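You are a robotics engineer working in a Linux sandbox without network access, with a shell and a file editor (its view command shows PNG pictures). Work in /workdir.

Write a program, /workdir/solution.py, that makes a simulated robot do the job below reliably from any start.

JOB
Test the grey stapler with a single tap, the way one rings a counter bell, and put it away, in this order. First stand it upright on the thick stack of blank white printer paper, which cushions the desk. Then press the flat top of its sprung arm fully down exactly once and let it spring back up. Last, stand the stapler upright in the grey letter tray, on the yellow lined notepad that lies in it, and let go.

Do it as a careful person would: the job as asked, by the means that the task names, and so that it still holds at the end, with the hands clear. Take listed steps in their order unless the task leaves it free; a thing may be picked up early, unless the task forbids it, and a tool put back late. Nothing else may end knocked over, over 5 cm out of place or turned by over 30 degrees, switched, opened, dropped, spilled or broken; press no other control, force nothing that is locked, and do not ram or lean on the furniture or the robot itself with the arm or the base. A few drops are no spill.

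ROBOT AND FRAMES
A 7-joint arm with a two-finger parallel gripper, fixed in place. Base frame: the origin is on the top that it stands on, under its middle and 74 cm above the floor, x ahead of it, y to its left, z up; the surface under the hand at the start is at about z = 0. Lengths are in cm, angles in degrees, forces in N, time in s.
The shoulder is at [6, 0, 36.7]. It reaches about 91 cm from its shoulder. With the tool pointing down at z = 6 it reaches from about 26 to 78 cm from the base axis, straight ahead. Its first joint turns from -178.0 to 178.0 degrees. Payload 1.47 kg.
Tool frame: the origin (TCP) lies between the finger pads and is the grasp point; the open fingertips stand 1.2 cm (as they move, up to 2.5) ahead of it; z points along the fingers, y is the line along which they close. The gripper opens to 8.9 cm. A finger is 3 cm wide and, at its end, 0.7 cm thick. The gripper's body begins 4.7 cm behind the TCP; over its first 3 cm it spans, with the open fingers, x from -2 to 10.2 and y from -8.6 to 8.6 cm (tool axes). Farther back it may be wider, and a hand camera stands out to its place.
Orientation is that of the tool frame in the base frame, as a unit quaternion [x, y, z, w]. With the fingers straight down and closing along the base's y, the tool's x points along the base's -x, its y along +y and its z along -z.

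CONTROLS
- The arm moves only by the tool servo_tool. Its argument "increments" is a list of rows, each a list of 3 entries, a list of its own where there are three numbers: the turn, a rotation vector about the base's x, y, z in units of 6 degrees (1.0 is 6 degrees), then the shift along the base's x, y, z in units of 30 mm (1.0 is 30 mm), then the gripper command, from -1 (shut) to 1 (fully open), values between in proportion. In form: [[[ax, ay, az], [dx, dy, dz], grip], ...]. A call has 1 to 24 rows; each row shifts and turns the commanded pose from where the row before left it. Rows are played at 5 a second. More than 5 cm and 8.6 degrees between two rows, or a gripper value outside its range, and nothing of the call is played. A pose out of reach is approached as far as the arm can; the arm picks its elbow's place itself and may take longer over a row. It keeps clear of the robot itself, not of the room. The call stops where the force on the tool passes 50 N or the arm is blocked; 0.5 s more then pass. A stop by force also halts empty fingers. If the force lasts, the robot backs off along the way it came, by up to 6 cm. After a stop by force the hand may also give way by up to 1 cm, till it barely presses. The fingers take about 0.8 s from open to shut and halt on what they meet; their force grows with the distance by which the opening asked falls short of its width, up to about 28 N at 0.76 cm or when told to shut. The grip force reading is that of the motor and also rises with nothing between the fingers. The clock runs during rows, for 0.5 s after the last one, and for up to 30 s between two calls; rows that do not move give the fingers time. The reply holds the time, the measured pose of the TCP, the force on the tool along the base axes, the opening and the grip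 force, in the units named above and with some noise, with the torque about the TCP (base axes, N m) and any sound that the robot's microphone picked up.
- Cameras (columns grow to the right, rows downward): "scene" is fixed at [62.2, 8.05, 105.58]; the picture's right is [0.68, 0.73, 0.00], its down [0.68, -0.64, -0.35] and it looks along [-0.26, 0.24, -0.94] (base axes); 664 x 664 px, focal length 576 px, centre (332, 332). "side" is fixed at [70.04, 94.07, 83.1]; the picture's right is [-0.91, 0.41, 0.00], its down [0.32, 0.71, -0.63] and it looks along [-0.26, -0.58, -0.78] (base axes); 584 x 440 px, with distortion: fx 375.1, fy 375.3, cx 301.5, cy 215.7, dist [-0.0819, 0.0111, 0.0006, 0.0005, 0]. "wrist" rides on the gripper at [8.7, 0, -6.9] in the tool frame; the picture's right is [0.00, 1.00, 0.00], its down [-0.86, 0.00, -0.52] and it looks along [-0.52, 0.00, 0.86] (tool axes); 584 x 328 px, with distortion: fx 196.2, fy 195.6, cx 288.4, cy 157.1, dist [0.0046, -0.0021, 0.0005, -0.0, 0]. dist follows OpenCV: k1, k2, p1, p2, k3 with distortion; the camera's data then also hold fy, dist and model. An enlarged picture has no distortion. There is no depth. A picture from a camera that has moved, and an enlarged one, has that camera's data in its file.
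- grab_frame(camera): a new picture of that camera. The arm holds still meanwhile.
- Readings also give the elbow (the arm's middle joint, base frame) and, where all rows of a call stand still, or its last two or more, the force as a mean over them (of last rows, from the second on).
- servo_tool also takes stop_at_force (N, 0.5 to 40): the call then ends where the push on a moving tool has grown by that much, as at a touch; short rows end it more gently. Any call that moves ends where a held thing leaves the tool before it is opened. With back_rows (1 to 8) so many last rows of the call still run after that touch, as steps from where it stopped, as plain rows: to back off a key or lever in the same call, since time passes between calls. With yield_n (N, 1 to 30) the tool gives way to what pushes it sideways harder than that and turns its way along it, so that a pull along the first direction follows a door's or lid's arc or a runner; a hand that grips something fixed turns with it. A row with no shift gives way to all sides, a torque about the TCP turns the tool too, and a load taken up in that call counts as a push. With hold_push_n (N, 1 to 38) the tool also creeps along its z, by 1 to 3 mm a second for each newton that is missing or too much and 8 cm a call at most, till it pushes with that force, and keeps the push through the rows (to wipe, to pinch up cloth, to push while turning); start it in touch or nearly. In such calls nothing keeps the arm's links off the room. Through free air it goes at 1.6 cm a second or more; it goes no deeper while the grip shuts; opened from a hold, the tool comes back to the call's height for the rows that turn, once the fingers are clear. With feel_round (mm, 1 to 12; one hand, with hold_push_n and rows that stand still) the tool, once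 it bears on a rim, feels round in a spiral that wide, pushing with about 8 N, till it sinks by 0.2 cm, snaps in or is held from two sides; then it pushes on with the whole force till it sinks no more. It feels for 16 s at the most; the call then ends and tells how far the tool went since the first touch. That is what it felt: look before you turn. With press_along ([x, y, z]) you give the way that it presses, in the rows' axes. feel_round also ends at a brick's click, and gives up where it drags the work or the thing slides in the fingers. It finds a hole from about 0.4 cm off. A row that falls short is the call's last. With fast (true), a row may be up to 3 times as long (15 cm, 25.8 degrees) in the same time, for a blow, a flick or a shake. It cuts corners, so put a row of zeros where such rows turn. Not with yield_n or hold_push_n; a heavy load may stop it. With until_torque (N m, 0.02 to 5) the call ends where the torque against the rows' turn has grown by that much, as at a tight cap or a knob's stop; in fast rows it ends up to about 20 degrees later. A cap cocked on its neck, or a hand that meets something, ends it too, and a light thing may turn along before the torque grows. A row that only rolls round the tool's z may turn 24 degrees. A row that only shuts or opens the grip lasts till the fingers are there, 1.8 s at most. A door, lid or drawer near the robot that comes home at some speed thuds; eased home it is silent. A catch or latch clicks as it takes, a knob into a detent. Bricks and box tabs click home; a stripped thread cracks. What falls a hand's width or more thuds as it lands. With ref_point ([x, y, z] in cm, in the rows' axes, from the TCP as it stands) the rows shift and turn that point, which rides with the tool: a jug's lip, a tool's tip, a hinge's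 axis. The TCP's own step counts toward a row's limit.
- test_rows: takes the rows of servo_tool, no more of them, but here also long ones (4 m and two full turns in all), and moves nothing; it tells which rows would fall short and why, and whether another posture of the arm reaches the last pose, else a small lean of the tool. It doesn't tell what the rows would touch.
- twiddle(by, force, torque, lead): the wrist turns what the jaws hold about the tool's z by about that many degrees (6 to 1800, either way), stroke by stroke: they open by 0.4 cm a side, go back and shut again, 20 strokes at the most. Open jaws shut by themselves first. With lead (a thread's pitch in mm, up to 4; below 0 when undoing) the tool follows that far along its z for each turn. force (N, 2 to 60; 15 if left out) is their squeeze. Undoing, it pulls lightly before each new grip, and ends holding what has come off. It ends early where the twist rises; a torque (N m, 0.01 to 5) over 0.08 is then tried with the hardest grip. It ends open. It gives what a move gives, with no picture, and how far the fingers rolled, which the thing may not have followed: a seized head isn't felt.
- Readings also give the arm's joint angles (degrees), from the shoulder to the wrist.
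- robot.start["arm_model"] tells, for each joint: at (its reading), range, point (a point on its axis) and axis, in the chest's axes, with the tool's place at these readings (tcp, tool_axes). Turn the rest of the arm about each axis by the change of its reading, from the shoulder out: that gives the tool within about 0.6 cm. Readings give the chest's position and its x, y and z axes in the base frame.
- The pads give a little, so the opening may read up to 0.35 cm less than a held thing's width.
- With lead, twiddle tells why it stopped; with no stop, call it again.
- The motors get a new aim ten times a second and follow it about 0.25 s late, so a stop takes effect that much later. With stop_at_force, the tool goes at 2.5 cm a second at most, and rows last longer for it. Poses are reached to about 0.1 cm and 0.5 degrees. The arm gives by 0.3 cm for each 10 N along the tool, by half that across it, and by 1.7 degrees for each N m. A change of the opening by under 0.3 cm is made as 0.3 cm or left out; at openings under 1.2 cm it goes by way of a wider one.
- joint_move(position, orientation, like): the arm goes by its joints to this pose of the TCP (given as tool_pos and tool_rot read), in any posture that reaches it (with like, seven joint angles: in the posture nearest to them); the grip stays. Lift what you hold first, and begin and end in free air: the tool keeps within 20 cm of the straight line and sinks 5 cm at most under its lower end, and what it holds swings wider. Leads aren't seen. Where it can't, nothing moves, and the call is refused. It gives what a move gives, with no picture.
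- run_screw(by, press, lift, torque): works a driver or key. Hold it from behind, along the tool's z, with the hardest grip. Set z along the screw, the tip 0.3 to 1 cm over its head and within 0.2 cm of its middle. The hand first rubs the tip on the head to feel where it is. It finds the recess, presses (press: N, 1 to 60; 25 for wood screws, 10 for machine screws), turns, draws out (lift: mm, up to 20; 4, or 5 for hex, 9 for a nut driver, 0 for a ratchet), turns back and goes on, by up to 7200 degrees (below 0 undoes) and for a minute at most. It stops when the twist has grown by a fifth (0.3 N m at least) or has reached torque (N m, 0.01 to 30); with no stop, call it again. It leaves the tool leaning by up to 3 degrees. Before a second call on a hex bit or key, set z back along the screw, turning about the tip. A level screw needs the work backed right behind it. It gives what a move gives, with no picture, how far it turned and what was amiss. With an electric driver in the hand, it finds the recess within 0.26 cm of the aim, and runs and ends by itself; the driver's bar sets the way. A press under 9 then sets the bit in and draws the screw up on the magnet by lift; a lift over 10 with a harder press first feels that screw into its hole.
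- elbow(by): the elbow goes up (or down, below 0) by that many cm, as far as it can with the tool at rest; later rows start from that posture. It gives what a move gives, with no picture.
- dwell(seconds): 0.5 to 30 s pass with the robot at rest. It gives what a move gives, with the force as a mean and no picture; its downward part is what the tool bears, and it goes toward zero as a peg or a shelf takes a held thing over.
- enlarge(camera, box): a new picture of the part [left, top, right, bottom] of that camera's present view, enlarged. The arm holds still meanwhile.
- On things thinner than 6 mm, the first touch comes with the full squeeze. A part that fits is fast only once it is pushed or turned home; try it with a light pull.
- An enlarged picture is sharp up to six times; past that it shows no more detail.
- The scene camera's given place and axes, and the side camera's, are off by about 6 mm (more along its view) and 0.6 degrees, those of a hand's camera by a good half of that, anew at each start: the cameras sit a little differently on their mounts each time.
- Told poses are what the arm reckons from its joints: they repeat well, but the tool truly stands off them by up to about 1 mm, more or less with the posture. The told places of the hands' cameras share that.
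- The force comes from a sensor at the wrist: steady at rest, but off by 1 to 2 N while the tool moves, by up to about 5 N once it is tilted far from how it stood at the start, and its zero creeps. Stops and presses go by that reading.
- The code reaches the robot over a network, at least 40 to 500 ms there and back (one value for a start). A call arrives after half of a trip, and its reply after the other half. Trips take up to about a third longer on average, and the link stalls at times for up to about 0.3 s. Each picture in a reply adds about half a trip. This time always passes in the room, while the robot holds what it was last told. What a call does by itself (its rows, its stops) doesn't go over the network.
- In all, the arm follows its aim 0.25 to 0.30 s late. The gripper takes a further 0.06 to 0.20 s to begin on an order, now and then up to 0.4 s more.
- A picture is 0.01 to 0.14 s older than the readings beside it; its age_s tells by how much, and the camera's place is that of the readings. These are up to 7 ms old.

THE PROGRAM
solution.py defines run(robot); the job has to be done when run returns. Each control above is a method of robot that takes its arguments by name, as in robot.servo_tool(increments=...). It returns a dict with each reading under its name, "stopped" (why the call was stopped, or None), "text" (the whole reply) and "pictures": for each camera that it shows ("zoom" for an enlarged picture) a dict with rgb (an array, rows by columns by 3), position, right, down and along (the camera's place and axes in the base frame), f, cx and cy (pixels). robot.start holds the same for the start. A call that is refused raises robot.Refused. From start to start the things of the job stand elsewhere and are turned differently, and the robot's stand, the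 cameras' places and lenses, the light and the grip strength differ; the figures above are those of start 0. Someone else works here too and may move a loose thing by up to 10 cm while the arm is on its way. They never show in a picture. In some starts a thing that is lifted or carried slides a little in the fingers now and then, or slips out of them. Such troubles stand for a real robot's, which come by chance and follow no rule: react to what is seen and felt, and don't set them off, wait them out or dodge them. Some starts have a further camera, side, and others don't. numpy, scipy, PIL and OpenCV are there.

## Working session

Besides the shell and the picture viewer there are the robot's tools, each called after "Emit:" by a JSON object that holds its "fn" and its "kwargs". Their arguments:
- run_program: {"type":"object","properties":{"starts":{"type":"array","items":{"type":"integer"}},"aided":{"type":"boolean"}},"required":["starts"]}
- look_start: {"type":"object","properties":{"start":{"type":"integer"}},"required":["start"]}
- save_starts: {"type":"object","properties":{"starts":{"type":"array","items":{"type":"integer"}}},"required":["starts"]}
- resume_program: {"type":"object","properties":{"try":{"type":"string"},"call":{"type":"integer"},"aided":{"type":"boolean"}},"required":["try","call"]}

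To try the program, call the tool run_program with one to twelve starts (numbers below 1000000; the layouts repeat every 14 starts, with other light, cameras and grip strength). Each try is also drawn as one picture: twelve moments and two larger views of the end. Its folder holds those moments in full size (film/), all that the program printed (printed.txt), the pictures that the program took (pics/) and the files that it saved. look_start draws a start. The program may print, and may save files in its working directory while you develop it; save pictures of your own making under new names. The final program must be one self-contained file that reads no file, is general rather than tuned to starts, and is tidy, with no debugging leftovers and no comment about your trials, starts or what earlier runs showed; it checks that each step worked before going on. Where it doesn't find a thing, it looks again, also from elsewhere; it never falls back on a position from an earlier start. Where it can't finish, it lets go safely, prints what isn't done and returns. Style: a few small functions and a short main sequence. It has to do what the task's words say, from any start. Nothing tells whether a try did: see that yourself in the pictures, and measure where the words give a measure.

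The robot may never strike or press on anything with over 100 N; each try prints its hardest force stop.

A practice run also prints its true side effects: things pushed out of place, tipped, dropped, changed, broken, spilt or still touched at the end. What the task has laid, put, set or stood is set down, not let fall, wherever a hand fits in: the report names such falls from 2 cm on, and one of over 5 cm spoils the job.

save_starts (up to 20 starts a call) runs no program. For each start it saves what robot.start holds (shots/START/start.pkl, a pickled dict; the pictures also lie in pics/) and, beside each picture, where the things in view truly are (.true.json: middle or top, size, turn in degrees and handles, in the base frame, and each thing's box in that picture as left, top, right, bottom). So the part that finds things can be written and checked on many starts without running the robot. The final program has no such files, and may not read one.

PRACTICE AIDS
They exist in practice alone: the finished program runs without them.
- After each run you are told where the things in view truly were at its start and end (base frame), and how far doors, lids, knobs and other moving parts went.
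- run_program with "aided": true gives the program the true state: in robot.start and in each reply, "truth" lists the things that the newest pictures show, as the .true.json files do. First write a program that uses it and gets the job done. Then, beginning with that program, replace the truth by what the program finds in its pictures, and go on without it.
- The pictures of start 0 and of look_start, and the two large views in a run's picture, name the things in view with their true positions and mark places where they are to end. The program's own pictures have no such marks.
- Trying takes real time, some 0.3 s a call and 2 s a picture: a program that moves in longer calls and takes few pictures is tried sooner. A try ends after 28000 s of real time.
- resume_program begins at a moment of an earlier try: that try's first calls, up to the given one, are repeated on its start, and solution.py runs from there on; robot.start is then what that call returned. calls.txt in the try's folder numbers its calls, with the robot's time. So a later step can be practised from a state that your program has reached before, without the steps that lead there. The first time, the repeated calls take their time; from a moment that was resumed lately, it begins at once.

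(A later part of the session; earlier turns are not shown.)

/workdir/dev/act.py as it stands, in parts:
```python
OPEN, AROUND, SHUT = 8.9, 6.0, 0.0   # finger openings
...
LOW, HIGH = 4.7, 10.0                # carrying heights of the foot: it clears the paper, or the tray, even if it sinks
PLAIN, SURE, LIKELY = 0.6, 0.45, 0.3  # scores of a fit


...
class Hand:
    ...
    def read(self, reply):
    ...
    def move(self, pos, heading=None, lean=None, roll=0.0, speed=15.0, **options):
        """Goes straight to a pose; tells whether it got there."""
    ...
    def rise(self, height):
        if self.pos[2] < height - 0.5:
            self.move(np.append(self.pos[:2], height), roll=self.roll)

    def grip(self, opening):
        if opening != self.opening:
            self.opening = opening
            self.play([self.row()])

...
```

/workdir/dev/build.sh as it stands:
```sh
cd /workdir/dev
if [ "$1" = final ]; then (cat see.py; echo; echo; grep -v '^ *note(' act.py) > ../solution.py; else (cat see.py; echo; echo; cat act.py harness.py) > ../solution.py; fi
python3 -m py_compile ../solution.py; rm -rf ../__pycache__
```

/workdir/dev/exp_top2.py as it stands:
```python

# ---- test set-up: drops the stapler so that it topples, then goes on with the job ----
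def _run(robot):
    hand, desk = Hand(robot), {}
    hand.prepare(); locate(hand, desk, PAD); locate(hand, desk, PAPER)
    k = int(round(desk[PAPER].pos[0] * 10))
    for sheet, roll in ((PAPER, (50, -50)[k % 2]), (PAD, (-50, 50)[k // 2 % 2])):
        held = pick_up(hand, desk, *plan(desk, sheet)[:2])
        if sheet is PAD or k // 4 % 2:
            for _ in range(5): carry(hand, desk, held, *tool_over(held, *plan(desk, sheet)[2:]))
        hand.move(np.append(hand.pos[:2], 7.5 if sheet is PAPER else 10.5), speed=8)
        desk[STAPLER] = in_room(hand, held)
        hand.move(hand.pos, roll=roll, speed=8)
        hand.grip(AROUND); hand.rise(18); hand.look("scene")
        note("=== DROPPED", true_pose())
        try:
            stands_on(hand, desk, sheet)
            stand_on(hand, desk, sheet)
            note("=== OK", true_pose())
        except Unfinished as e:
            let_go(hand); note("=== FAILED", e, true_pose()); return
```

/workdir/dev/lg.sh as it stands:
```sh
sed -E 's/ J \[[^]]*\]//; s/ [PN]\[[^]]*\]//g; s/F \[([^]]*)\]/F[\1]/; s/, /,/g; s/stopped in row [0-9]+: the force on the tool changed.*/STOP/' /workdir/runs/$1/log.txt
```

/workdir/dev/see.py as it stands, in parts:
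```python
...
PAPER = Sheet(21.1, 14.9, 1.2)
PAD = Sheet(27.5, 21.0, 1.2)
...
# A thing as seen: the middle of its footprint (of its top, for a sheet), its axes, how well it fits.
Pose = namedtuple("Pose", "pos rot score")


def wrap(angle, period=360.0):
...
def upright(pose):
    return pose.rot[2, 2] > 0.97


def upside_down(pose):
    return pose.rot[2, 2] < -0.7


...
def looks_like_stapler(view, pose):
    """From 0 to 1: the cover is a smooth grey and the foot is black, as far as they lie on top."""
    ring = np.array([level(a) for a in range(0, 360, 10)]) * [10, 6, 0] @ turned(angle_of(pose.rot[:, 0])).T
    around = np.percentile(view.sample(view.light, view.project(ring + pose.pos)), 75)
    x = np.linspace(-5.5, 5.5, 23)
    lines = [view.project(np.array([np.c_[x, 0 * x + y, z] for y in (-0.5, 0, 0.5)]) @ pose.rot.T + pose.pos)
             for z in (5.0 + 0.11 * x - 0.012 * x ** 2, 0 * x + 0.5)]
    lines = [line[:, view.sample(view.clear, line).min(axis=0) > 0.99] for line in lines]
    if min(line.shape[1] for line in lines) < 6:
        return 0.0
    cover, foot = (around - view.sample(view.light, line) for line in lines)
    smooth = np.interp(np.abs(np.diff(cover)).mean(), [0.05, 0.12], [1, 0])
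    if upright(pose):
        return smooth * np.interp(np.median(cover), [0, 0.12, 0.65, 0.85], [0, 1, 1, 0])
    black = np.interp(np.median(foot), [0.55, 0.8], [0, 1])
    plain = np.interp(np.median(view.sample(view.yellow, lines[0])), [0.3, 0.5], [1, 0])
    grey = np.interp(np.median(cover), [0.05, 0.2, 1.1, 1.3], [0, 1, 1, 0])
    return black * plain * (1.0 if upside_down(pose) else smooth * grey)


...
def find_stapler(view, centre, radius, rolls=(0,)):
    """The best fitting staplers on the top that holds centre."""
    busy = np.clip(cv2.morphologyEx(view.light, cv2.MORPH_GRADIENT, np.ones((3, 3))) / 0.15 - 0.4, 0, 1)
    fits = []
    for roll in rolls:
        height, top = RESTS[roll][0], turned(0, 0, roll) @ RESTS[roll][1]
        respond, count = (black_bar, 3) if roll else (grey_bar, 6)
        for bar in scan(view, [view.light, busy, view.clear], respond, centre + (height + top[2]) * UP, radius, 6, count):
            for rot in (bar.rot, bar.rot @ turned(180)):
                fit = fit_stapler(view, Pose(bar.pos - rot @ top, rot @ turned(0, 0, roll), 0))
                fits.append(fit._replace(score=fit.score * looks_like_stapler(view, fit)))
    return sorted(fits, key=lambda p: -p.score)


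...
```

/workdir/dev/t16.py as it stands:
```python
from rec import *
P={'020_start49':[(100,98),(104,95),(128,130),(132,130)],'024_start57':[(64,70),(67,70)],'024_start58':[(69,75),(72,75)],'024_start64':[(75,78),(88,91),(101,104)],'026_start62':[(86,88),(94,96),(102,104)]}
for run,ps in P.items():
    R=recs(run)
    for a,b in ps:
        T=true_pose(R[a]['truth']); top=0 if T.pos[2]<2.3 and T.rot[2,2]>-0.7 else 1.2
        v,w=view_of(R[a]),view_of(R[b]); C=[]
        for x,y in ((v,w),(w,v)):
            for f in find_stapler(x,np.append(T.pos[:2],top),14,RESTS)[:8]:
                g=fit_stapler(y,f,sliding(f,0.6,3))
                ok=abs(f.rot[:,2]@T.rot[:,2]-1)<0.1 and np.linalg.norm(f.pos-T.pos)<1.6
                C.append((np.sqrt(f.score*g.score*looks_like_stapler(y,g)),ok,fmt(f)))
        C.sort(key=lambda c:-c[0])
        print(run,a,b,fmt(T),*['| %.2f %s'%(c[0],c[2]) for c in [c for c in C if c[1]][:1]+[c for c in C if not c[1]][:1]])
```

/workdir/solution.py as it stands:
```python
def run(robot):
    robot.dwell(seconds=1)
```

```bash
cd /workdir/dev; python3 - <<'E'
s=open('see.py').read()
s=s.replace('''    smooth = np.interp(np.abs(np.diff(cover)).mean(), [0.05, 0.12], [1, 0])
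    if upright(pose):
''','''    if upright(pose):
        smooth = np.interp(np.abs(np.diff(cover)).mean(), [0.05, 0.12], [1, 0])
''')
s=s.replace('''    grey = np.interp(np.median(cover), [0.05, 0.2, 1.1, 1.3], [0, 1, 1, 0])
    return black * plain * (1.0 if upside_down(pose) else smooth * grey)
''','''    grey = np.interp(np.median(cover), [0, 0.12, 1.1, 1.3], [0, 1, 1, 0])
    return black * plain * (1.0 if upside_down(pose) else grey)
''')
open('see.py','w').write(s)
E
python3 t16.py
```

```text
020_start49 100 98 <[59.4, -4.1, 6.8] [176, -9, -174] 0.00> | 0.67 <[58.8, -4.2, 6.7] [-3, 0, 180] 0.88> | 0.37 <[58.9, -2.9, 3.1] [-4, 0, 90] 0.42>
020_start49 104 95 <[59.4, -4.1, 6.8] [176, -9, -174] 0.00> | 0.71 <[58.9, -4.4, 6.7] [-6, 0, 180] 0.74> | 0.37 <[59.1, -2.9, 3.1] [-4, 0, 90] 0.43>
020_start49 128 130 <[87.5, -3.0, 6.8] [-177, -9, -174] 0.00> | 0.66 <[86.6, -2.9, 6.7] [-177, 0, -180] 0.78> | 0.45 <[84.5, -3.6, 6.7] [13, 0, 180] 0.46>
020_start49 132 130 <[87.5, -3.0, 6.8] [-177, -9, -174] 0.00> | 0.69 <[86.6, -2.9, 6.7] [-177, 0, -180] 0.78> | 0.54 <[85.3, -3.4, 6.7] [12, 0, 180] 0.53>
024_start57 64 70 <[58.3, 54.9, 3.1] [46, 0, 92] 0.00> | 0.55 <[58.2, 55.1, 3.1] [41, 0, 90] 0.63> | 0.44 <[51.9, 45.9, 6.7] [137, 0, 180] 0.44>
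024_start57 67 70 <[58.3, 54.9, 3.1] [46, 0, 92] 0.00> | 0.55 <[58.4, 54.7, 3.1] [45, 0, 90] 0.62> | 0.37 <[61.3, 50.2, 1.2] [41, 0, 0] 0.49>
024_start58 69 75 <[62.3, 51.4, 3.1] [-155, 0, -91] 0.00> | 0.61 <[62.4, 51.3, 3.1] [-156, 0, -90] 0.57> | 0.34 <[53.0, 44.5, 6.7] [-42, 0, 180] 0.41>
024_start58 72 75 <[62.3, 51.4, 3.1] [-155, 0, -91] 0.00> | 0.53 <[62.4, 51.2, 3.1] [25, 0, 90] 0.56> | 0.29 <[64.5, 46.4, 1.2] [-147, 0, 0] 0.38>
024_start64 75 78 <[69.7, 54.1, 3.1] [24, 0, 91] 0.00> | 0.66 <[69.7, 54.1, 3.1] [26, 0, 90] 0.65> | 0.47 <[68.3, 50.6, 6.7] [-148, 0, -180] 0.51>
024_start64 88 91 <[69.9, 53.8, 3.1] [23, 0, 91] 0.00> | 0.65 <[70.1, 53.6, 3.1] [25, 0, 90] 0.64> | 0.43 <[67.7, 52.3, 3.1] [-156, 0, -90] 0.42>
024_start64 101 104 <[70.0, 53.6, 3.1] [23, 0, 91] 0.00> | 0.62 <[70.0, 53.4, 3.1] [24, 0, 90] 0.65> | 0.42 <[68.2, 50.5, 6.7] [22, 0, 180] 0.47>
026_start62 86 88 <[64.2, 49.5, 3.1] [47, 0, 92] 0.00> | 0.60 <[63.8, 49.8, 3.1] [47, 0, 90] 0.64> | 0.32 <[75.6, 44.8, 3.1] [42, 0, 90] 0.29>
026_start62 94 96 <[64.2, 49.5, 3.1] [47, 0, 92] 0.00> | 0.48 <[63.8, 49.6, 3.1] [-135, 0, -90] 0.61> | 0.37 <[62.2, 34.7, 6.7] [142, 0, 180] 0.41>
026_start62 102 104 <[64.2, 49.5, 3.1] [47, 0, 92] 0.00> | 0.52 <[63.6, 49.5, 3.1] [-134, 0, -90] 0.57> | 0.39 <[62.9, 35.1, 6.7] [-44, 0, 180] 0.36>
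```

```bash
cd /workdir/dev; python3 - <<'E'
s=open('see.py').read()
s=s.replace('''    for roll in rolls:
        height, top''','''    for roll in rolls:
        if any(upright(fit) and fit.score > PLAIN for fit in fits):
            break
        height, top''')
s=s.replace('''Pose = namedtuple("Pose", "pos rot score")
''','''Pose = namedtuple("Pose", "pos rot score")
PLAIN, SURE, LIKELY = 0.6, 0.45, 0.3
''')
open('see.py','w').write(s)
s=open('act.py').read()
s=s.replace("PLAIN, SURE, LIKELY = 0.6, 0.45, 0.3  # scores of a fit\n","")
open('act.py','w').write(s)
s=open('exp_top2.py').read()
s=s.replace("((PAPER, (50, -50)[k % 2]), (PAD, (-50, 50)[k // 2 % 2]))","((PAPER, (72, -72)[k % 2]),)").replace("7.5 if sheet is PAPER else 10.5","11")
s=s.replace("hand.grip(AROUND); hand.rise(18);","hand.grip(AROUND); hand.rise(18); hand.move(hand.pos);")
open('exp_top2.py','w').write(s)
E
sh build.sh; cat exp_top2.py >> ../solution.py
```

```text
(no output)
```

Emit:
{"fn": "run_program", "kwargs": {"starts": [65,66,67,68,69], "aided": true}}

```text
start 65: the program ran to its end; ended at 189 s after 105 calls; force stops 0; side effects: none; picture: runs/029_start65/film.png
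truly, at the start (base frame, cm): stapler middle [37.3, 45.4, 1.6], turned -11.0 degrees; printer paper stack middle [50.9, 34.0, 0.6], turned -45.0 degrees; stapler arm middle [37.5, 45.4, 4.1], turned to -0.0 degrees (shut 0.0, open 9.0); letter tray top [67.2, 53.0, 0.4], turned -135.0 degrees; booklet middle [47.8, 6.3, 0.7], its own corners [[38.5, -2.3, 0.3], [39.3, -2.5, 0.5], [44.0, 17.9, 0.1], [43.3, 18.1, 0.0]], 52% lying open; note sheet middle [47.4, 4.7, 0.9], its own corners [[38.6, -1.7, 0.3], [51.5, -5.4, 1.2], [56.3, 11.1, 1.2], [43.3, 14.8, 0.1]], 100% lying open; letter d key middle [55.9, 7.1, 0.8], slid to -0.0 (shut 0.0, open 0.1); letter s key middle [57.1, 8.5, 0.8], slid to -0.0 (shut 0.0, open 0.1); letter t key middle [55.3, 3.3, 0.9], slid to -0.0 (shut 0.0, open 0.1); letter y key middle [54.0, 1.9, 0.9], slid to -0.0 (shut 0.0, open 0.1); letter r key middle [56.5, 4.8, 0.9], slid to -0.0 (shut 0.0, open 0.1); control key middle [57.4, 14.8, 0.6], slid to -0.0 (shut 0.0, open 0.1); letter a key middle [58.4, 10.0, 0.8], slid to -0.0 (shut 0.0, open 0.1); keyboard middle [52.7, 2.3, 0.5], turned -130.0 degrees; letter e key middle [57.7, 6.2, 0.9], slid to -0.0 (shut 0.0, open 0.1); left shift key middle [58.3, 12.9, 0.7], slid to -0.0 (shut 0.0, open 0.1)
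truly, at the end (base frame, cm): stapler middle [48.7, 36.4, 2.8], turned 40.0 degrees; printer paper stack middle [49.6, 35.4, 0.6], turned -44.0 degrees; stapler arm middle [48.8, 36.5, 5.3], turned to -0.0 degrees (shut 0.0, open 9.0); letter tray top [67.2, 53.0, 0.4], turned -135.0 degrees; control key middle [57.4, 14.8, 0.6], slid to -0.0 (shut 0.0, open 0.1); function key middle [56.1, 13.2, 0.6], slid to -0.0 (shut 0.0, open 0.1); left shift key middle [58.3, 12.9, 0.7], slid to -0.0 (shut 0.0, open 0.1); letter tray middle [67.2, 53.0, 3.3], turned -135.0 degrees; notepad middle [66.5, 53.8, 0.8], turned -132.0 degrees; caps lock key middle [60.0, 12.0, 0.8], slid to -0.0 (shut 0.0, open 0.1); letter z key middle [56.3, 10.5, 0.7], slid to -0.0 (shut 0.0, open 0.1); letter a key middle [58.4, 10.0, 0.8], slid to -0.0 (shut 0.0, open 0.1); tab key middle [61.6, 11.0, 0.9], slid to -0.0 (shut 0.0, open 0.1); letter s key middle [57.1, 8.5, 0.8], slid to -0.0 (shut 0.0, open 0.1); letter q key middle [60.1, 9.2, 0.9], slid to -0.0 (shut 0.0, open 0.1); grave key middle [63.4, 10.1, 1.0], slid to -0.0 (shut 0.0, open 0.1)
truly, parts that move: stapler arm turns from 0 (shut) to 9 (open) degrees: -0 at the start, -0 to -0 on the way, -0 at the end; letter d key slides from 0 (shut) to 1 (open) mm: -0 at the start, -0 to -0 on the way, -0 at the end; letter s key slides from 0 (shut) to 1 (open) mm: -0 at the start, -0 to -0 on the way, -0 at the end; letter t key slides from 0 (shut) to 1 (open) mm: -0 at the start, -0 to -0 on the way, -0 at the end; letter y key slides from 0 (shut) to 1 (open) mm: -0 at the start, -0 to -0 on the way, -0 at the end; letter r key slides from 0 (shut) to 1 (open) mm: -0 at the start, -0 to -0 on the way, -0 at the end; control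 key slides from 0 (shut) to 1 (open) mm: -0 at the start, -0 to -0 on the way, -0 at the end; letter a key slides from 0 (shut) to 1 (open) mm: -0 at the start, -0 to -0 on the way, -0 at the end

start 66: the program ran to its end; ended at 105 s after 74 calls; force stops 0; side effects: none; picture: runs/029_start66/film.png
truly, at the start (base frame, cm): stapler middle [22.1, 27.3, 1.6], turned -76.0 degrees; printer paper stack middle [48.6, 28.3, 0.6], turned -140.0 degrees; stapler arm middle [22.1, 27.2, 4.1], turned to -0.0 degrees (shut 0.0, open 9.0); letter tray top [63.6, 49.5, 0.4], turned -135.0 degrees; control key middle [53.9, 11.3, 0.6], slid to -0.0 (shut 0.0, open 0.1); left shift key middle [54.7, 9.3, 0.7], slid to -0.0 (shut 0.0, open 0.1); letter z key middle [52.8, 6.9, 0.7], slid to -0.0 (shut 0.0, open 0.1); caps lock key middle [56.5, 8.5, 0.8], slid to -0.0 (shut 0.0, open 0.1); letter a key middle [54.8, 6.5, 0.8], slid to -0.0 (shut 0.0, open 0.1); tab key middle [58.1, 7.4, 0.9], slid to -0.0 (shut 0.0, open 0.1); letter s key middle [53.6, 5.0, 0.8], slid to -0.0 (shut 0.0, open 0.1); letter q key middle [56.6, 5.6, 0.9], slid to -0.0 (shut 0.0, open 0.1); letter d key middle [52.4, 3.5, 0.8], slid to -0.0 (shut 0.0, open 0.1); booklet middle [44.2, 2.8, 0.7], its own corners [[35.0, -5.8, 0.3], [35.7, -6.1, 0.5], [40.5, 14.4, 0.1], [39.8, 14.6, 0.0]], 52% lying open; grave key middle [59.9, 6.6, 1.0], slid to -0.0 (shut 0.0, open 0.1); letter w key middle [55.4, 4.2, 0.9], slid to -0.0 (shut 0.0, open 0.1)
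truly, at the end (base frame, cm): stapler middle [48.6, 28.9, 2.8], turned -53.0 degrees; printer paper stack middle [48.7, 28.3, 0.6], turned -140.0 degrees; stapler arm middle [48.7, 28.8, 5.3], turned to -0.0 degrees (shut 0.0, open 9.0); letter tray top [63.6, 49.5, 0.4], turned -135.0 degrees; control key middle [53.9, 11.3, 0.6], slid to -0.0 (shut 0.0, open 0.1); function key middle [52.5, 9.6, 0.6], slid to -0.0 (shut 0.0, open 0.1); left shift key middle [54.7, 9.3, 0.7], slid to -0.0 (shut 0.0, open 0.1); caps lock key middle [56.5, 8.5, 0.8], slid to -0.0 (shut 0.0, open 0.1); letter z key middle [52.8, 6.9, 0.7], slid to -0.0 (shut 0.0, open 0.1); tab key middle [58.1, 7.4, 0.9], slid to -0.0 (shut 0.0, open 0.1); letter a key middle [54.8, 6.5, 0.8], slid to -0.0 (shut 0.0, open 0.1); letter tray middle [63.6, 49.5, 3.3], turned -135.0 degrees; letter q key middle [56.6, 5.6, 0.9], slid to -0.0 (shut 0.0, open 0.1); letter s key middle [53.6, 5.0, 0.8], slid to -0.0 (shut 0.0, open 0.1); grave key middle [59.9, 6.6, 1.0], slid to -0.0 (shut 0.0, open 0.1); notepad middle [62.9, 50.2, 0.8], turned -132.0 degrees
truly, parts that move: stapler arm turns from 0 (shut) to 9 (open) degrees: -0 at the start, -0 to -0 on the way, -0 at the end; control key slides from 0 (shut) to 1 (open) mm: -0 at the start, -0 to -0 on the way, -0 at the end; left shift key slides from 0 (shut) to 1 (open) mm: -0 at the start, -0 to -0 on the way, -0 at the end; letter z key slides from 0 (shut) to 1 (open) mm: -0 at the start, -0 to -0 on the way, -0 at the end; caps lock key slides from 0 (shut) to 1 (open) mm: -0 at the start, -0 to -0 on the way, -0 at the end; letter a key slides from 0 (shut) to 1 (open) mm: -0 at the start, -0 to -0 on the way, -0 at the end; tab key slides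 from 0 (shut) to 1 (open) mm: -0 at the start, -0 to -0 on the way, -0 at the end; letter s key slides from 0 (shut) to 1 (open) mm: -0 at the start, -0 to -0 on the way, -0 at the end

start 67: the program ran to its end; ended at 265 s after 166 calls; force stops 0; side effects: paper was pushed out of place; booklet was pushed out of place; picture: runs/029_start67/film.png
truly, at the start (base frame, cm): stapler middle [29.8, 40.9, 1.6], turned 43.0 degrees; printer paper stack middle [37.0, 28.4, 0.6], turned 135.0 degrees; stapler arm middle [29.9, 41.0, 4.1], turned to -0.0 degrees (shut 0.0, open 9.0); letter tray top [60.1, 53.0, 0.4], turned -135.0 degrees; function key middle [49.0, 13.1, 0.6], slid to -0.0 (shut 0.0, open 0.1); control key middle [50.4, 14.8, 0.6], slid to -0.0 (shut 0.0, open 0.1); booklet middle [40.7, 6.3, 0.7], its own corners [[31.4, -2.3, 0.3], [32.2, -2.5, 0.5], [36.9, 17.9, 0.0], [36.2, 18.1, 0.0]], 52% lying open; note sheet middle [40.4, 4.7, 0.9], its own corners [[31.5, -1.7, 0.3], [44.5, -5.4, 1.2], [49.2, 11.1, 1.2], [36.3, 14.8, 0.1]], 100% lying open; left shift key middle [51.2, 12.8, 0.7], slid to -0.0 (shut 0.0, open 0.1); letter z key middle [49.2, 10.5, 0.7], slid to -0.0 (shut 0.0, open 0.1)
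truly, at the end (base frame, cm): stapler middle [38.5, 27.1, 2.8], turned 49.0 degrees; printer paper stack middle [42.5, 25.9, 0.6], turned 141.0 degrees; stapler arm middle [38.6, 27.2, 5.3], turned to -0.0 degrees (shut 0.0, open 9.0); letter tray top [60.1, 53.0, 0.4], turned -135.0 degrees; tab key middle [54.6, 11.0, 0.9], slid to -0.0 (shut 0.0, open 0.1); grave key middle [56.3, 10.1, 1.0], slid to -0.0 (shut 0.0, open 0.1); number one key middle [55.1, 8.7, 1.0], slid to -0.0 (shut 0.0, open 0.1); space key middle [42.9, 5.9, 0.6], slid to -0.0 (shut 0.0, open 0.1); booklet middle [47.9, 5.4, 1.0], its own corners [[40.7, -5.0, 1.0], [41.5, -5.1, 1.1], [41.7, 15.9, 0.0], [41.0, 16.0, 0.0]], 52% lying open; escape key middle [57.2, 8.8, 1.1], slid to -0.0 (shut 0.0, open 0.1); f-one key middle [55.7, 6.9, 1.1], slid to -0.0 (shut 0.0, open 0.1); note sheet middle [47.9, 3.8, 1.3], its own corners [[40.7, -4.4, 1.0], [54.1, -5.2, 1.5], [55.2, 12.0, 1.4], [41.8, 12.7, 0.1]], 100% lying open; paper slip middle [61.7, 10.0, 0.0], its own corners [[62.9, 21.0, 0.0], [53.9, 2.1, 0.1], [60.5, -0.8, 1.2], [69.6, 17.8, 0.0]], 100% lying open; keyboard middle [45.7, 2.3, 0.5], turned -130.0 degrees; comma key middle [40.7, 0.3, 0.7], slid to -0.0 (shut 0.0, open 0.1); menu key middle [38.2, 0.2, 0.6], slid to -0.0 (shut 0.0, open 0.1)
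truly, parts that move: stapler arm turns from 0 (shut) to 9 (open) degrees: -0 at the start, -0 to 0.1 on the way, -0 at the end; function key slides from 0 (shut) to 1 (open) mm: -0 at the start, -0 to -0 on the way, -0 at the end; control key slides from 0 (shut) to 1 (open) mm: -0 at the start, -0 to -0 on the way, -0 at the end; left shift key slides from 0 (shut) to 1 (open) mm: -0 at the start, -0 to -0 on the way, -0 at the end; letter z key slides from 0 (shut) to 1 (open) mm: -0 at the start, -0 to -0 on the way, -0 at the end; caps lock key slides from 0 (shut) to 1 (open) mm: -0 at the start, -0 to -0 on the way, -0 at the end; tab key slides from 0 (shut) to 1 (open) mm: -0 at the start, -0 to -0 on the way, -0 at the end; grave key slides from 0 (shut) to 1 (open) mm: -0 at the start, -0 to -0 on the way, -0 at the end

start 68: the program ran to its end; ended at 122 s after 73 calls; force stops 0; side effects: none; picture: runs/029_start68/film.png
truly, at the start (base frame, cm): stapler middle [32.2, 40.2, 1.6], turned 11.0 degrees; printer paper stack middle [50.9, 34.0, 0.6], turned -45.0 degrees; stapler arm middle [32.3, 40.3, 4.1], turned to -0.0 degrees (shut 0.0, open 9.0); letter tray top [67.2, 53.0, 0.4], turned -135.0 degrees; booklet middle [47.8, 6.3, 0.7], its own corners [[38.5, -2.3, 0.3], [39.3, -2.5, 0.5], [44.0, 17.9, 0.1], [43.3, 18.1, 0.0]], 52% lying open; note sheet middle [47.4, 4.7, 0.9], its own corners [[38.6, -1.7, 0.3], [51.5, -5.4, 1.2], [56.3, 11.1, 1.2], [43.3, 14.8, 0.1]], 100% lying open; letter z key middle [56.3, 10.5, 0.7], slid to -0.0 (shut 0.0, open 0.1); control key middle [57.4, 14.8, 0.6], slid to -0.0 (shut 0.0, open 0.1); left shift key middle [58.3, 12.9, 0.7], slid to -0.0 (shut 0.0, open 0.1); letter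 d key middle [55.9, 7.1, 0.8], slid to -0.0 (shut 0.0, open 0.1); letter f key middle [54.7, 5.6, 0.8], slid to -0.0 (shut 0.0, open 0.1); letter s key middle [57.1, 8.5, 0.8], slid to -0.0 (shut 0.0, open 0.1); letter a key middle [58.4, 10.0, 0.8], slid to -0.0 (shut 0.0, open 0.1); caps lock key middle [60.0, 12.0, 0.8], slid to -0.0 (shut 0.0, open 0.1); letter r key middle [56.5, 4.8, 0.9], slid to -0.0 (shut 0.0, open 0.1); letter e key middle [57.7, 6.2, 0.9], slid to -0.0 (shut 0.0, open 0.1)
truly, at the end (base frame, cm): stapler middle [51.2, 34.1, 2.8], turned 42.0 degrees; printer paper stack middle [50.9, 34.0, 0.6], turned -45.0 degrees; stapler arm middle [51.3, 34.2, 5.3], turned to -0.0 degrees (shut 0.0, open 9.0); letter tray top [67.2, 53.0, 0.4], turned -135.0 degrees; control key middle [57.4, 14.8, 0.6], slid to -0.0 (shut 0.0, open 0.1); function key middle [56.1, 13.2, 0.6], slid to -0.0 (shut 0.0, open 0.1); left shift key middle [58.3, 12.9, 0.7], slid to -0.0 (shut 0.0, open 0.1); caps lock key middle [60.0, 12.0, 0.8], slid to -0.0 (shut 0.0, open 0.1); letter z key middle [56.3, 10.5, 0.7], slid to -0.0 (shut 0.0, open 0.1); letter tray middle [67.2, 53.0, 3.3], turned -135.0 degrees; letter a key middle [58.4, 10.0, 0.8], slid to -0.0 (shut 0.0, open 0.1); tab key middle [61.6, 11.0, 0.9], slid to -0.0 (shut 0.0, open 0.1); notepad middle [66.5, 53.8, 0.8], turned -132.0 degrees; letter s key middle [57.1, 8.5, 0.8], slid to -0.0 (shut 0.0, open 0.1); letter q key middle [60.1, 9.2, 0.9], slid to -0.0 (shut 0.0, open 0.1); grave key middle [63.4, 10.1, 1.0], slid to -0.0 (shut 0.0, open 0.1)
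truly, parts that move: stapler arm turns from 0 (shut) to 9 (open) degrees: -0 at the start, -0 to 0.2 on the way, -0 at the end; letter z key slides from 0 (shut) to 1 (open) mm: -0 at the start, -0 to -0 on the way, -0 at the end; control key slides from 0 (shut) to 1 (open) mm: -0 at the start, -0 to -0 on the way, -0 at the end; left shift key slides from 0 (shut) to 1 (open) mm: -0 at the start, -0 to -0 on the way, -0 at the end; letter d key slides from 0 (shut) to 1 (open) mm: -0 at the start, -0 to -0 on the way, -0 at the end; letter f key slides from 0 (shut) to 1 (open) mm: -0 at the start, -0 to -0 on the way, -0 at the end; letter s key slides from 0 (shut) to 1 (open) mm: -0 at the start, -0 to -0 on the way, -0 at the end; letter a key slides from 0 (shut) to 1 (open) mm: -0 at the start, -0 to -0 on the way, -0 at the end

start 69: the program ran to its end; ended at 127 s after 72 calls; force stops 0; side effects: none; picture: runs/029_start69/film.png
truly, at the start (base frame, cm): stapler middle [36.1, 52.9, 1.6], turned 23.0 degrees; printer paper stack middle [41.0, 37.3, 0.6], turned 138.0 degrees; stapler arm middle [36.2, 53.0, 4.1], turned to -0.0 degrees (shut 0.0, open 9.0); letter tray top [63.6, 56.6, 0.4], turned -135.0 degrees; booklet middle [44.2, 9.8, 0.7], its own corners [[35.0, 1.2, 0.3], [35.7, 1.0, 0.5], [40.5, 21.5, 0.1], [39.8, 21.7, 0.0]], 52% lying open; note sheet middle [43.9, 8.3, 0.9], its own corners [[35.1, 1.8, 0.3], [48.0, -1.8, 1.2], [52.7, 14.7, 1.2], [39.8, 18.4, 0.1]], 100% lying open; function key middle [52.5, 16.7, 0.6], slid to -0.0 (shut 0.0, open 0.1); control key middle [53.9, 18.3, 0.6], slid to -0.0 (shut 0.0, open 0.1); letter z key middle [52.8, 14.0, 0.7], slid to -0.0 (shut 0.0, open 0.1);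 left shift key middle [54.7, 16.4, 0.7], slid to -0.0 (shut 0.0, open 0.1); letter f key middle [51.2, 9.2, 0.8], slid to -0.0 (shut 0.0, open 0.1); letter d key middle [52.4, 10.6, 0.8], slid to -0.0 (shut 0.0, open 0.1); letter s key middle [53.6, 12.1, 0.8], slid to -0.0 (shut 0.0, open 0.1); letter a key middle [54.8, 13.5, 0.8], slid to -0.0 (shut 0.0, open 0.1); caps lock key middle [56.5, 15.5, 0.8], slid to -0.0 (shut 0.0, open 0.1)
truly, at the end (base frame, cm): stapler middle [41.0, 37.1, 2.8], turned 46.0 degrees; printer paper stack middle [41.1, 37.0, 0.6], turned 138.0 degrees; stapler arm middle [41.1, 37.2, 5.3], turned to -0.0 degrees (shut 0.0, open 9.0); letter tray top [63.6, 56.6, 0.4], turned -135.0 degrees; control key middle [53.9, 18.3, 0.6], slid to -0.0 (shut 0.0, open 0.1); function key middle [52.5, 16.7, 0.6], slid to -0.0 (shut 0.0, open 0.1); left shift key middle [54.7, 16.4, 0.7], slid to -0.0 (shut 0.0, open 0.1); letter z key middle [52.8, 14.0, 0.7], slid to -0.0 (shut 0.0, open 0.1); caps lock key middle [56.5, 15.5, 0.8], slid to -0.0 (shut 0.0, open 0.1); letter a key middle [54.8, 13.5, 0.8], slid to -0.0 (shut 0.0, open 0.1); letter tray middle [63.6, 56.6, 3.3], turned -135.0 degrees; booklet middle [44.2, 9.8, 0.7], its own corners [[35.0, 1.2, 0.3], [35.7, 1.0, 0.5], [40.5, 21.5, 0.1], [39.8, 21.7, 0.0]], 52% lying open; letter s key middle [53.6, 12.1, 0.8], slid to -0.0 (shut 0.0, open 0.1); tab key middle [58.1, 14.5, 0.9], slid to -0.0 (shut 0.0, open 0.1); notepad middle [62.9, 57.3, 0.8], turned -132.0 degrees; letter q key middle [56.6, 12.7, 0.9], slid to -0.0 (shut 0.0, open 0.1)
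truly, parts that move: stapler arm turns from 0 (shut) to 9 (open) degrees: -0 at the start, -0 to -0 on the way, -0 at the end; function key slides from 0 (shut) to 1 (open) mm: -0 at the start, -0 to -0 on the way, -0 at the end; control key slides from 0 (shut) to 1 (open) mm: -0 at the start, -0 to -0 on the way, -0 at the end; letter z key slides from 0 (shut) to 1 (open) mm: -0 at the start, -0 to -0 on the way, -0 at the end; left shift key slides from 0 (shut) to 1 (open) mm: -0 at the start, -0 to -0 on the way, -0 at the end; letter f key slides from 0 (shut) to 1 (open) mm: -0 at the start, -0 to -0 on the way, -0 at the end; letter d key slides from 0 (shut) to 1 (open) mm: -0 at the start, -0 to -0 on the way, -0 at the end; letter s key slides from 0 (shut) to 1 (open) mm: -0 at the start, -0 to -0 on the way, -0 at the end
```

```bash
cd /workdir/dev; for d in ../runs/029_*; do s=$(basename $d); echo "== $s"; sh lg.sh $s | awk '/=== DROPPED/{p=1} p' | grep -E '===|# second|roll_over |roll_over>rise|let_go|pick_up>grip' | cut -c1-230; done
```

```text
== 029_start65
  # === DROPPED <[53.7,29.6,3.1] [-135,0,92] 0.00>
  # second <[53.5,29.8,3.1] [-133,0,90] 0.66> <[53.6,29.7,3.1] [-133,0,90] 0.63> <[53.5,29.8,3.1] [46,0,-90] 0.53> <[53.3,29.7,3.1] [46,0,-90] 0.53> true <[53.7,29.6,3.1] [-135,0,92] 0.00>
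  # second <[53.5,29.8,3.1] [-133,0,90] 0.64> <[53.8,29.5,3.1] [-133,0,90] 0.62> <[53.7,29.7,3.1] [46,0,-90] 0.51> <[53.1,30.2,3.1] [40,0,-90] 0.47> true <[53.7,29.6,3.1] [-135,0,92] 0.00>
58 pick_up>roll_over 95.9 [56.3,27.1,5.5] h47 l-0 r0 F[1.0,-0.2,1.1] g 0.0 S[54.6,28.7,3.3] y45 t18 arm -0.0  
59 pick_up>roll_over>rise>move 97.9 [56.2,27.2,18.0] h47 l-0 r-0 F[-0.3,0.1,-0.2] g 0.0 S[57.9,25.3,1.9] y46 t91 arm -0.0  
  # second <[55.7,28.2,1.9] [43,0,90] 0.51> <[55.9,27.3,1.9] [47,0,90] 0.51> <[56.0,26.9,1.9] [53,0,90] 0.49> <[55.9,27.2,1.9] [-134,0,-90] 0.43> true <[56.7,26.4,1.9] [-133,0,-92] 0.00>
69 pick_up>roll_over 123.2 [53.4,30.8,3.6] h44 l0 r-0 F[1.6,-1.8,4.9] g 0.0 S[58.0,25.2,1.9] y48 t91 arm -0.0  
70 pick_up>roll_over>rise>move 125.1 [53.1,30.9,17.7] h44 l0 r-0 F[-0.1,0.2,0.1] g 0.0 S[58.0,25.2,1.9] y48 t91 arm -0.0  
  # second <[56.8,26.2,1.9] [-134,0,-90] 0.54> <[56.4,26.4,1.9] [-134,0,-90] 0.54> <[56.1,26.5,1.9] [54,0,90] 0.48> <[57.1,26.2,1.9] [46,0,90] 0.43> true <[56.8,26.3,1.9] [-132,0,-92] 0.00>
79 pick_up>roll_over 147.9 [54.2,28.8,4.4] h46 l0 r0 F[0.1,0.2,2.0] g 0.0 S[56.0,27.1,2.1] y47 t19 arm -0.0  
80 pick_up>roll_over>rise>move 149.9 [54.1,28.7,17.9] h46 l0 r0 F[-0.1,0.3,0.4] g 0.0 S[56.0,27.1,2.1] y47 t19 arm -0.0  
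  # second <[56.6,26.3,0.0] [-124,0,0] 0.45> <[56.5,26.8,0.0] [-130,0,0] 0.45> <[54.6,28.4,1.9] [-135,0,-90] 0.43> <[54.7,29.0,1.9] [-136,0,-90] 0.42> true <[55.6,27.5,0.6] [-133,0,-19] 0.00>
91 pick_up>grip 168.2 [56.7,26.3,4.3] h55 l0 r-0 F[2.8,-0.3,2.2] g 3.67 S[56.0,26.8,2.0] y52 t16 arm -0.0  
  # === OK <[48.7,36.4,1.2] [-139,0,0] 0.00>
== 029_start66
  # === DROPPED <[49.9,30.7,3.1] [127,0,92] 0.00>
  # second <[49.6,30.9,3.1] [129,0,90] 0.61> <[49.6,30.9,3.1] [126,0,90] 0.59> <[49.7,30.8,3.1] [-53,0,-90] 0.49> <[50.0,31.1,3.1] [-54,0,-90] 0.46> true <[49.9,30.7,3.1] [127,0,92] 0.00>
  # second <[49.8,31.0,3.1] [126,0,90] 0.63> <[49.6,30.9,3.1] [129,0,90] 0.63> <[49.8,31.2,3.1] [126,0,90] 0.54> <[49.9,30.7,3.1] [-51,0,-90] 0.48> true <[49.9,30.7,3.1] [127,0,92] 0.00>
54 pick_up>roll_over 77.7 [46.7,28.8,5.4] h-54 l-0 r0 F[-0.3,-0.1,0.6] g 0.0 S[48.8,29.9,3.2] y-53 t16 arm -0.0  
55 pick_up>roll_over>rise>move 79.3 [46.6,28.8,18.0] h-54 l-0 r0 F[0.1,0.3,-0.3] g 0.0 S[48.4,29.6,2.8] y-53 t0 arm -0.0  
64 pick_up>grip 90.9 [48.4,29.7,5.4] h-53 l-0 r-0 F[-0.1,0.0,0.6] g 3.53 S[48.4,29.6,2.8] y-53 t0 arm -0.0  
  # === OK <[48.6,28.9,1.2] [127,0,0] 0.00>
== 029_start67
  # === DROPPED <[29.6,41.0,1.9] [-129,0,91] 0.00>
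  # second <[29.6,41.5,1.9] [-127,0,90] 0.61> <[29.7,41.3,1.9] [53,0,-90] 0.44> <[29.6,41.3,1.9] [53,0,-90] 0.41> <[28.5,42.0,1.9] [-138,0,90] 0.41> true <[29.6,41.0,1.9] [-129,0,91] 0.00>
  # second <[29.4,40.9,1.9] [-128,0,90] 0.64> <[29.7,41.4,1.9] [-128,0,90] 0.58> <[29.4,41.2,1.9] [52,0,-90] 0.47> <[29.7,41.3,1.9] [53,0,-90] 0.46> true <[29.6,41.0,1.9] [-129,0,91] 0.00>
51 pick_up>roll_over 78.6 [32.5,38.7,5.4] h53 l0 r0 F[-3.0,1.8,4.3] g 0.0 S[37.3,37.5,1.9] y64 t91 arm -0.0  
52 pick_up>roll_over>rise>move 80.4 [32.6,38.5,17.8] h53 l0 r-0 F[-0.3,0.4,0.2] g 0.0 S[37.3,37.4,1.9] y64 t91 arm -0.0  
  # second <[37.7,37.3,3.1] [-118,0,90] 0.44> <[38.4,38.3,3.1] [-117,0,90] 0.40> <[37.8,37.2,3.1] [58,0,-90] 0.35> <[37.6,37.2,3.1] [56,0,-90] 0.35> true <[38.7,36.7,1.9] [-117,0,91] 0.00>
  # second <[37.8,37.5,3.1] [-116,0,90] 0.43> <[38.4,38.1,3.1] [58,0,-90] 0.37> <[38.6,38.3,3.1] [-120,0,90] 0.37> <[38.3,37.6,3.1] [58,0,-90] 0.36> true <[38.7,36.7,1.9] [-117,0,91] 0.00>
  # second <[37.9,37.4,3.1] [-116,0,90] 0.38> <[38.4,38.1,3.1] [58,0,-90] 0.36> <[38.0,37.0,3.1] [56,0,-90] 0.33> <[39.1,38.8,3.1] [-121,0,90] 0.33> true <[38.7,36.7,1.9] [-117,0,91] 0.00>
  # second <[37.8,37.3,3.1] [-118,0,90] 0.45> <[37.8,37.2,3.1] [-118,0,90] 0.45> <[38.6,38.2,3.1] [59,0,-90] 0.35> <[38.5,38.3,3.1] [58,0,-90] 0.34> true <[38.7,36.7,1.9] [-117,0,91] 0.00>
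  # second <[37.9,37.3,3.1] [-118,0,90] 0.45> <[38.6,38.3,3.1] [-119,0,90] 0.41> <[38.4,38.5,3.1] [64,0,-90] 0.36> <[38.6,38.5,3.1] [59,0,-90] 0.35> true <[38.7,36.7,1.9] [-117,0,91] 0.00>
88 pick_up>roll_over>rise>move 139.1 [37.2,37.6,18.0] h62 l0 r-0 F[0.2,0.6,0.5] g 0.0 S[37.3,37.4,1.9] y64 t91 arm -0.0  
  # second <[38.4,38.2,3.1] [-117,0,90] 0.40> <[38.8,38.7,3.1] [-121,0,90] 0.35> <[38.9,38.1,3.1] [64,0,-90] 0.35> <[38.6,38.2,3.1] [59,0,-90] 0.34> true <[38.7,36.7,1.9] [-117,0,91] 0.00>
  # second <[39.7,36.1,3.1] [-127,0,90] 0.44> <[38.3,38.4,3.1] [-115,0,90] 0.43> <[38.5,38.3,3.1] [-117,0,90] 0.41> <[37.7,37.2,3.1] [55,0,-90] 0.34> true <[38.7,36.7,1.9] [-117,0,91] 0.00>
  # second <[37.9,37.3,3.1] [-116,0,90] 0.44> <[38.4,38.3,3.1] [-115,0,90] 0.39> <[38.6,37.6,3.1] [-116,0,90] 0.37> <[38.4,38.5,3.1] [64,0,-90] 0.34> true <[38.7,36.7,1.9] [-117,0,91] 0.00>
  # second <[38.4,37.1,1.9] [-116,0,90] 0.56> <[38.4,36.6,1.9] [-128,0,90] 0.40> <[38.0,37.4,1.9] [64,0,-90] 0.39> <[38.0,36.5,3.1] [65,0,-90] 0.39> true <[38.7,36.7,1.9] [-117,0,91] 0.00>
114 pick_up>roll_over 186.5 [41.7,35.7,4.8] h64 l-0 r0 F[-2.2,1.6,4.3] g 0.0 S[39.7,36.4,2.4] y56 t21 arm -0.0  
115 pick_up>roll_over>rise>move 188.2 [41.8,35.5,17.8] h64 l-0 r0 F[0.3,-0.1,-0.4] g 0.0 S[37.0,38.1,1.9] y54 t91 arm -0.0  
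  # second <[38.2,37.6,1.9] [-126,0,90] 0.58> <[38.2,37.7,1.9] [-126,0,90] 0.57> <[37.8,37.2,1.9] [53,0,-90] 0.40> <[36.4,38.3,5.5] [-128,0,-180] 0.35> true <[38.3,37.2,1.9] [-126,0,91] 0.00>
124 pick_up>roll_over 210.5 [41.1,35.6,4.6] h55 l-0 r0 F[-2.6,0.6,4.5] g 0.0 S[39.2,36.5,2.2] y54 t21 arm -0.0  
125 pick_up>roll_over>rise>move 212.2 [41.3,35.4,17.7] h54 l0 r0 F[-0.1,0.0,-0.2] g 0.0 S[39.2,36.6,2.2] y54 t24 arm -0.0  
  # second <[38.6,37.9,1.2] [-129,0,0] 0.56> <[38.0,38.1,1.2] [-128,0,0] 0.50> <[38.1,38.1,1.2] [-128,0,0] 0.48> <[38.2,37.4,1.2] [51,0,0] 0.46> true <[39.7,36.2,0.7] [-126,-1,24] 0.00>
  # second <[38.0,38.1,1.2] [-126,0,0] 0.56> <[38.2,37.4,1.2] [-129,0,0] 0.48> <[38.3,37.4,1.2] [51,0,0] 0.47> <[38.8,36.7,1.2] [49,0,0] 0.44> true <[39.7,36.2,0.7] [-126,-1,24] 0.00>
144 pick_up>grip 237.6 [38.3,37.3,5.5] h54 l-0 r0 F[-0.4,0.1,0.6] g 3.65 S[39.3,36.5,2.3] y56 t22 arm 0.1  
  # === OK <[38.5,27.1,1.2] [-131,0,0] 0.00>
== 029_start68
  # === DROPPED <[31.4,39.9,0.0] [-168,0,0] 0.00>
  # second <[41.5,38.9,0.0] [-128,0,0] 0.14> <[42.0,39.6,0.0] [-141,0,0] 0.14> <[38.5,35.8,0.0] [104,0,0] 0.07> <[54.3,47.0,0.0] [139,0,0] 0.05> true <[31.4,39.9,0.0] [-168,0,0] 0.00>
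61 pick_up>grip 100.7 [31.4,39.9,4.3] h12 l-0 r0 F[0.2,0.8,0.3] g 3.52 S[31.4,39.9,1.6] y12 t0 arm 0.0  
  # === OK <[51.2,34.1,1.2] [-138,0,0] 0.00>
== 029_start69
  # === DROPPED <[35.8,51.4,1.9] [-153,0,-91] 0.00>
  # second <[36.0,51.1,1.9] [-155,0,-90] 0.65> <[35.6,51.2,1.9] [-155,0,-90] 0.64> <[35.6,51.3,1.9] [-154,0,-90] 0.63> <[36.0,51.0,1.9] [26,0,90] 0.56> true <[35.8,51.4,1.9] [-153,0,-91] 0.00>
  # second <[36.0,51.1,1.9] [-155,0,-90] 0.64> <[35.6,51.4,1.9] [-154,0,-90] 0.63> <[36.2,51.2,1.9] [26,0,90] 0.52> <[35.7,51.4,1.9] [26,0,90] 0.50> true <[35.8,51.4,1.9] [-153,0,-91] 0.00>
49 pick_up>roll_over 82.0 [34.4,54.6,4.3] h25 l-0 r-0 F[-0.8,0.6,1.1] g 0.0 S[35.2,52.6,2.1] y26 t19 arm -0.0  
50 pick_up>roll_over>rise>move 84.1 [34.3,54.5,17.8] h25 l-0 r-0 F[-0.5,-0.6,0.4] g 0.0 S[34.9,53.2,1.6] y26 t0 arm -0.0  
59 pick_up>grip 99.6 [34.9,53.1,4.2] h26 l-0 r-0 F[-2.1,-2.2,1.3] g 3.51 S[34.9,53.1,1.6] y26 t1 arm 0.0  
  # === OK <[41.0,37.1,1.2] [-134,0,0] 0.00>
```

```bash
cd /workdir/dev; sed -E 's/ J \[[^]]*\]//; s/ N\[[^]]*\]//g; s/, /,/g; s/stopped in row [0-9]+: the force on the tool changed.*/STOP/' ../runs/029_start67/log.txt | grep -E 'roll_over|deliver|pick_up>(move|grip)' | cut -c1-170
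```

```text
20 pick_up>grip 23.9 [19.8,52.4,20.0] h43 l4 r-0 F [0.3,0.3,0.0] g 6.0 S[29.8,40.9,1.6] y43 t0 arm -0.0 P[37.0,28.4]  
22 pick_up>move 26.3 [29.7,41.0,9.8] h42 l0 r-0 F [-0.1,0.1,0.2] g 6.0 S[29.8,40.9,1.6] y43 t0 arm -0.0 P[37.0,28.4]  
24 pick_up>move 31.4 [29.7,40.9,4.3] h42 l0 r-0 F [0.1,0.2,-0.1] g 6.0 S[29.8,40.9,1.6] y43 t0 arm -0.0 P[37.0,28.4]  
26 pick_up>grip 33.8 [29.7,40.9,4.3] h42 l0 r-0 F [-1.2,0.4,1.1] g 3.52 S[29.8,40.9,1.6] y42 t0 arm -0.0 P[37.0,28.4]  
48 pick_up>roll_over>grip 65.7 [30.2,42.5,20.0] h60 l-0 r0 F [0.1,0.1,0.0] g 0.0 S[28.4,42.0,1.9] y52 t91 arm -0.0 P[37.0,28.4]  
49 pick_up>roll_over>move 67.2 [28.8,41.4,10.5] h53 l0 r-0 F [0.5,0.2,0.2] g 0.0 S[28.4,42.0,1.9] y52 t91 arm -0.0 P[37.0,28.4]  
50 pick_up>roll_over>move 73.0 [28.8,41.4,5.8] h53 l0 r-0 F [-0.1,0.4,0.0] g 0.0 S[33.3,40.0,1.9] y60 t91 arm -0.0 P[37.0,28.3] STOP
51 pick_up>roll_over 78.6 [32.5,38.7,5.4] h53 l0 r0 F [-3.0,1.8,4.3] g 0.0 S[37.3,37.5,1.9] y64 t91 arm -0.0 P[41.7,26.1]  
52 pick_up>roll_over>rise>move 80.4 [32.6,38.5,17.8] h53 l0 r-0 F [-0.3,0.4,0.2] g 0.0 S[37.3,37.4,1.9] y64 t91 arm -0.0 P[41.7,26.1]  
84 pick_up>roll_over>grip 129.0 [39.7,39.5,20.1] h50 l0 r0 F [-0.1,0.0,0.2] g 0.0 S[37.3,37.4,1.9] y64 t91 arm -0.0 P[41.7,26.1]  
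85 pick_up>roll_over>move 130.6 [37.2,37.7,11.6] h62 l0 r0 F [0.1,0.4,0.1] g 0.0 S[37.3,37.4,1.9] y64 t91 arm -0.0 P[41.7,26.1]  
86 pick_up>roll_over>move 136.1 [37.2,37.6,6.8] h62 l0 r-0 F [-0.2,0.0,0.0] g 0.0 S[37.3,37.4,1.9] y64 t91 arm -0.0 P[41.7,26.1]  
87 pick_up>roll_over>move 137.5 [37.2,37.6,6.2] h62 l0 r-0 F [0.2,0.4,0.0] g 0.0 S[37.3,37.4,1.9] y64 t91 arm -0.0 P[41.7,26.1]  
88 pick_up>roll_over>rise>move 139.1 [37.2,37.6,18.0] h62 l0 r-0 F [0.2,0.6,0.5] g 0.0 S[37.3,37.4,1.9] y64 t91 arm -0.0 P[41.7,26.1]  
111 pick_up>roll_over>grip 174.0 [39.6,38.3,20.0] h49 l0 r0 F [0.4,-0.2,-0.2] g 0.0 S[37.3,37.4,1.9] y64 t91 arm -0.0 P[41.7,26.1]  
112 pick_up>roll_over>move 175.6 [37.6,37.5,10.4] h64 l-0 r-0 F [-0.1,-0.1,0.2] g 0.0 S[37.3,37.4,1.9] y64 t91 arm -0.0 P[41.7,26.1]  
113 pick_up>roll_over>move 180.9 [37.7,37.5,6.2] h64 l-0 r-0 F [0.2,-0.3,0.6] g 0.0 S[37.3,37.4,1.9] y64 t91 arm -0.0 P[41.7,26.1] STOP
114 pick_up>roll_over 186.5 [41.7,35.7,4.8] h64 l-0 r0 F [-2.2,1.6,4.3] g 0.0 S[39.7,36.4,2.4] y56 t21 arm -0.0 P[42.4,25.8]  
115 pick_up>roll_over>rise>move 188.2 [41.8,35.5,17.8] h64 l-0 r0 F [0.3,-0.1,-0.4] g 0.0 S[37.0,38.1,1.9] y54 t91 arm -0.0 P[42.4,25.8]  
121 pick_up>roll_over>grip 198.1 [39.2,38.8,20.0] h49 l-0 r0 F [0.4,0.0,-0.1] g 0.0 S[37.0,38.1,1.9] y54 t91 arm -0.0 P[42.4,25.8]  
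122 pick_up>roll_over>move 199.6 [37.6,38.1,10.4] h54 l-0 r0 F [0.3,-0.2,-0.3] g 0.0 S[37.0,38.1,1.9] y54 t91 arm -0.0 P[42.4,25.8]  
123 pick_up>roll_over>move 204.9 [37.5,38.0,6.2] h54 l-0 r0 F [-0.1,-0.8,0.5] g 0.0 S[37.0,38.1,1.9] y54 t91 arm -0.0 P[42.4,25.8] STOP
124 pick_up>roll_over 210.5 [41.1,35.6,4.6] h55 l-0 r0 F [-2.6,0.6,4.5] g 0.0 S[39.2,36.5,2.2] y54 t21 arm -0.0 P[42.4,25.8]  
125 pick_up>roll_over>rise>move 212.2 [41.3,35.4,17.7] h54 l0 r0 F [-0.1,0.0,-0.2] g 0.0 S[39.2,36.6,2.2] y54 t24 arm -0.0 P[42.4,25.8]  
132 pick_up>move 221.2 [38.6,37.9,10.9] h51 l0 r0 F [0.1,-0.4,0.0] g 6.0 S[39.2,36.6,2.2] y54 t24 arm -0.0 P[42.4,25.8]  
140 pick_up>move 230.1 [38.1,38.0,11.0] h54 l-0 r0 F [0.0,-0.6,0.0] g 6.0 S[39.2,36.6,2.2] y54 t24 arm -0.0 P[42.4,25.8]  
142 pick_up>move 235.2 [38.3,37.3,5.5] h54 l-0 r0 F [0.2,-0.3,-0.1] g 6.0 S[39.2,36.6,2.2] y54 t24 arm -0.0 P[42.4,25.8]  
144 pick_up>grip 237.6 [38.3,37.3,5.5] h54 l-0 r0 F [-0.4,0.1,0.6] g 3.65 S[39.3,36.5,2.3] y56 t22 arm 0.1 P[42.4,25.8]  
146 deliver>carry>move 239.4 [38.2,37.2,10.6] h54 l-0 r0 F [0.0,-0.2,-2.3] g 3.65 S[39.3,36.5,7.3] y56 t22 arm -0.0 P[42.4,25.8]  
147 deliver>look wrist
148 deliver>carry>move 241.8 [36.8,28.4,9.6] h46 l-10 r-0 F [0.5,-0.3,-2.6] g 3.65 S[37.4,27.2,6.4] y48 t25 arm -0.0 P[42.4,25.8]  
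149 deliver>look wrist
150 deliver>lower>move 245.4 [36.8,28.4,7.7] h46 l-10 r-0 F [0.0,-0.2,-2.1] g 3.6 S[37.4,27.2,4.5] y48 t24 arm -0.0 P[42.5,25.9] STOP
151 deliver>lower>move 246.7 [36.8,28.4,7.6] h46 l-10 r-0 F [0.2,-0.2,-2.4] g 3.6 S[37.4,27.2,4.4] y48 t24 arm -0.0 P[42.5,25.9] STOP
152 deliver>carry>move 247.6 [36.8,28.3,9.6] h46 l-10 r0 F [-0.4,-0.5,-2.3] g 3.6 S[37.4,27.2,6.4] y48 t24 arm -0.0 P[42.5,25.9]  
153 deliver>look wrist
154 deliver>carry>move 249.1 [36.9,28.4,11.5] h46 l-10 r-0 F [-0.2,0.4,-2.2] g 3.6 S[37.4,27.2,8.3] y48 t24 arm -0.0 P[42.5,25.9]  
155 deliver>look wrist
156 deliver>carry>move 250.7 [36.9,28.5,10.3] h46 l1 r0 F [0.1,-0.4,-2.5] g 3.6 S[37.9,27.8,7.0] y48 t22 arm -0.0 P[42.5,25.9]  
157 deliver>look wrist
158 deliver>lower>move 256.0 [36.9,28.5,6.7] h46 l1 r-0 F [-0.1,0.0,-2.4] g 3.6 S[38.0,27.7,3.4] y48 t23 arm -0.0 P[42.5,25.9] STOP
159 deliver>grip 257.4 [37.0,28.5,6.7] h46 l1 r-0 F [0.9,-0.6,-0.1] g 6.05 S[38.3,27.4,3.1] y49 t9 arm -0.0 P[42.5,25.9]  
```

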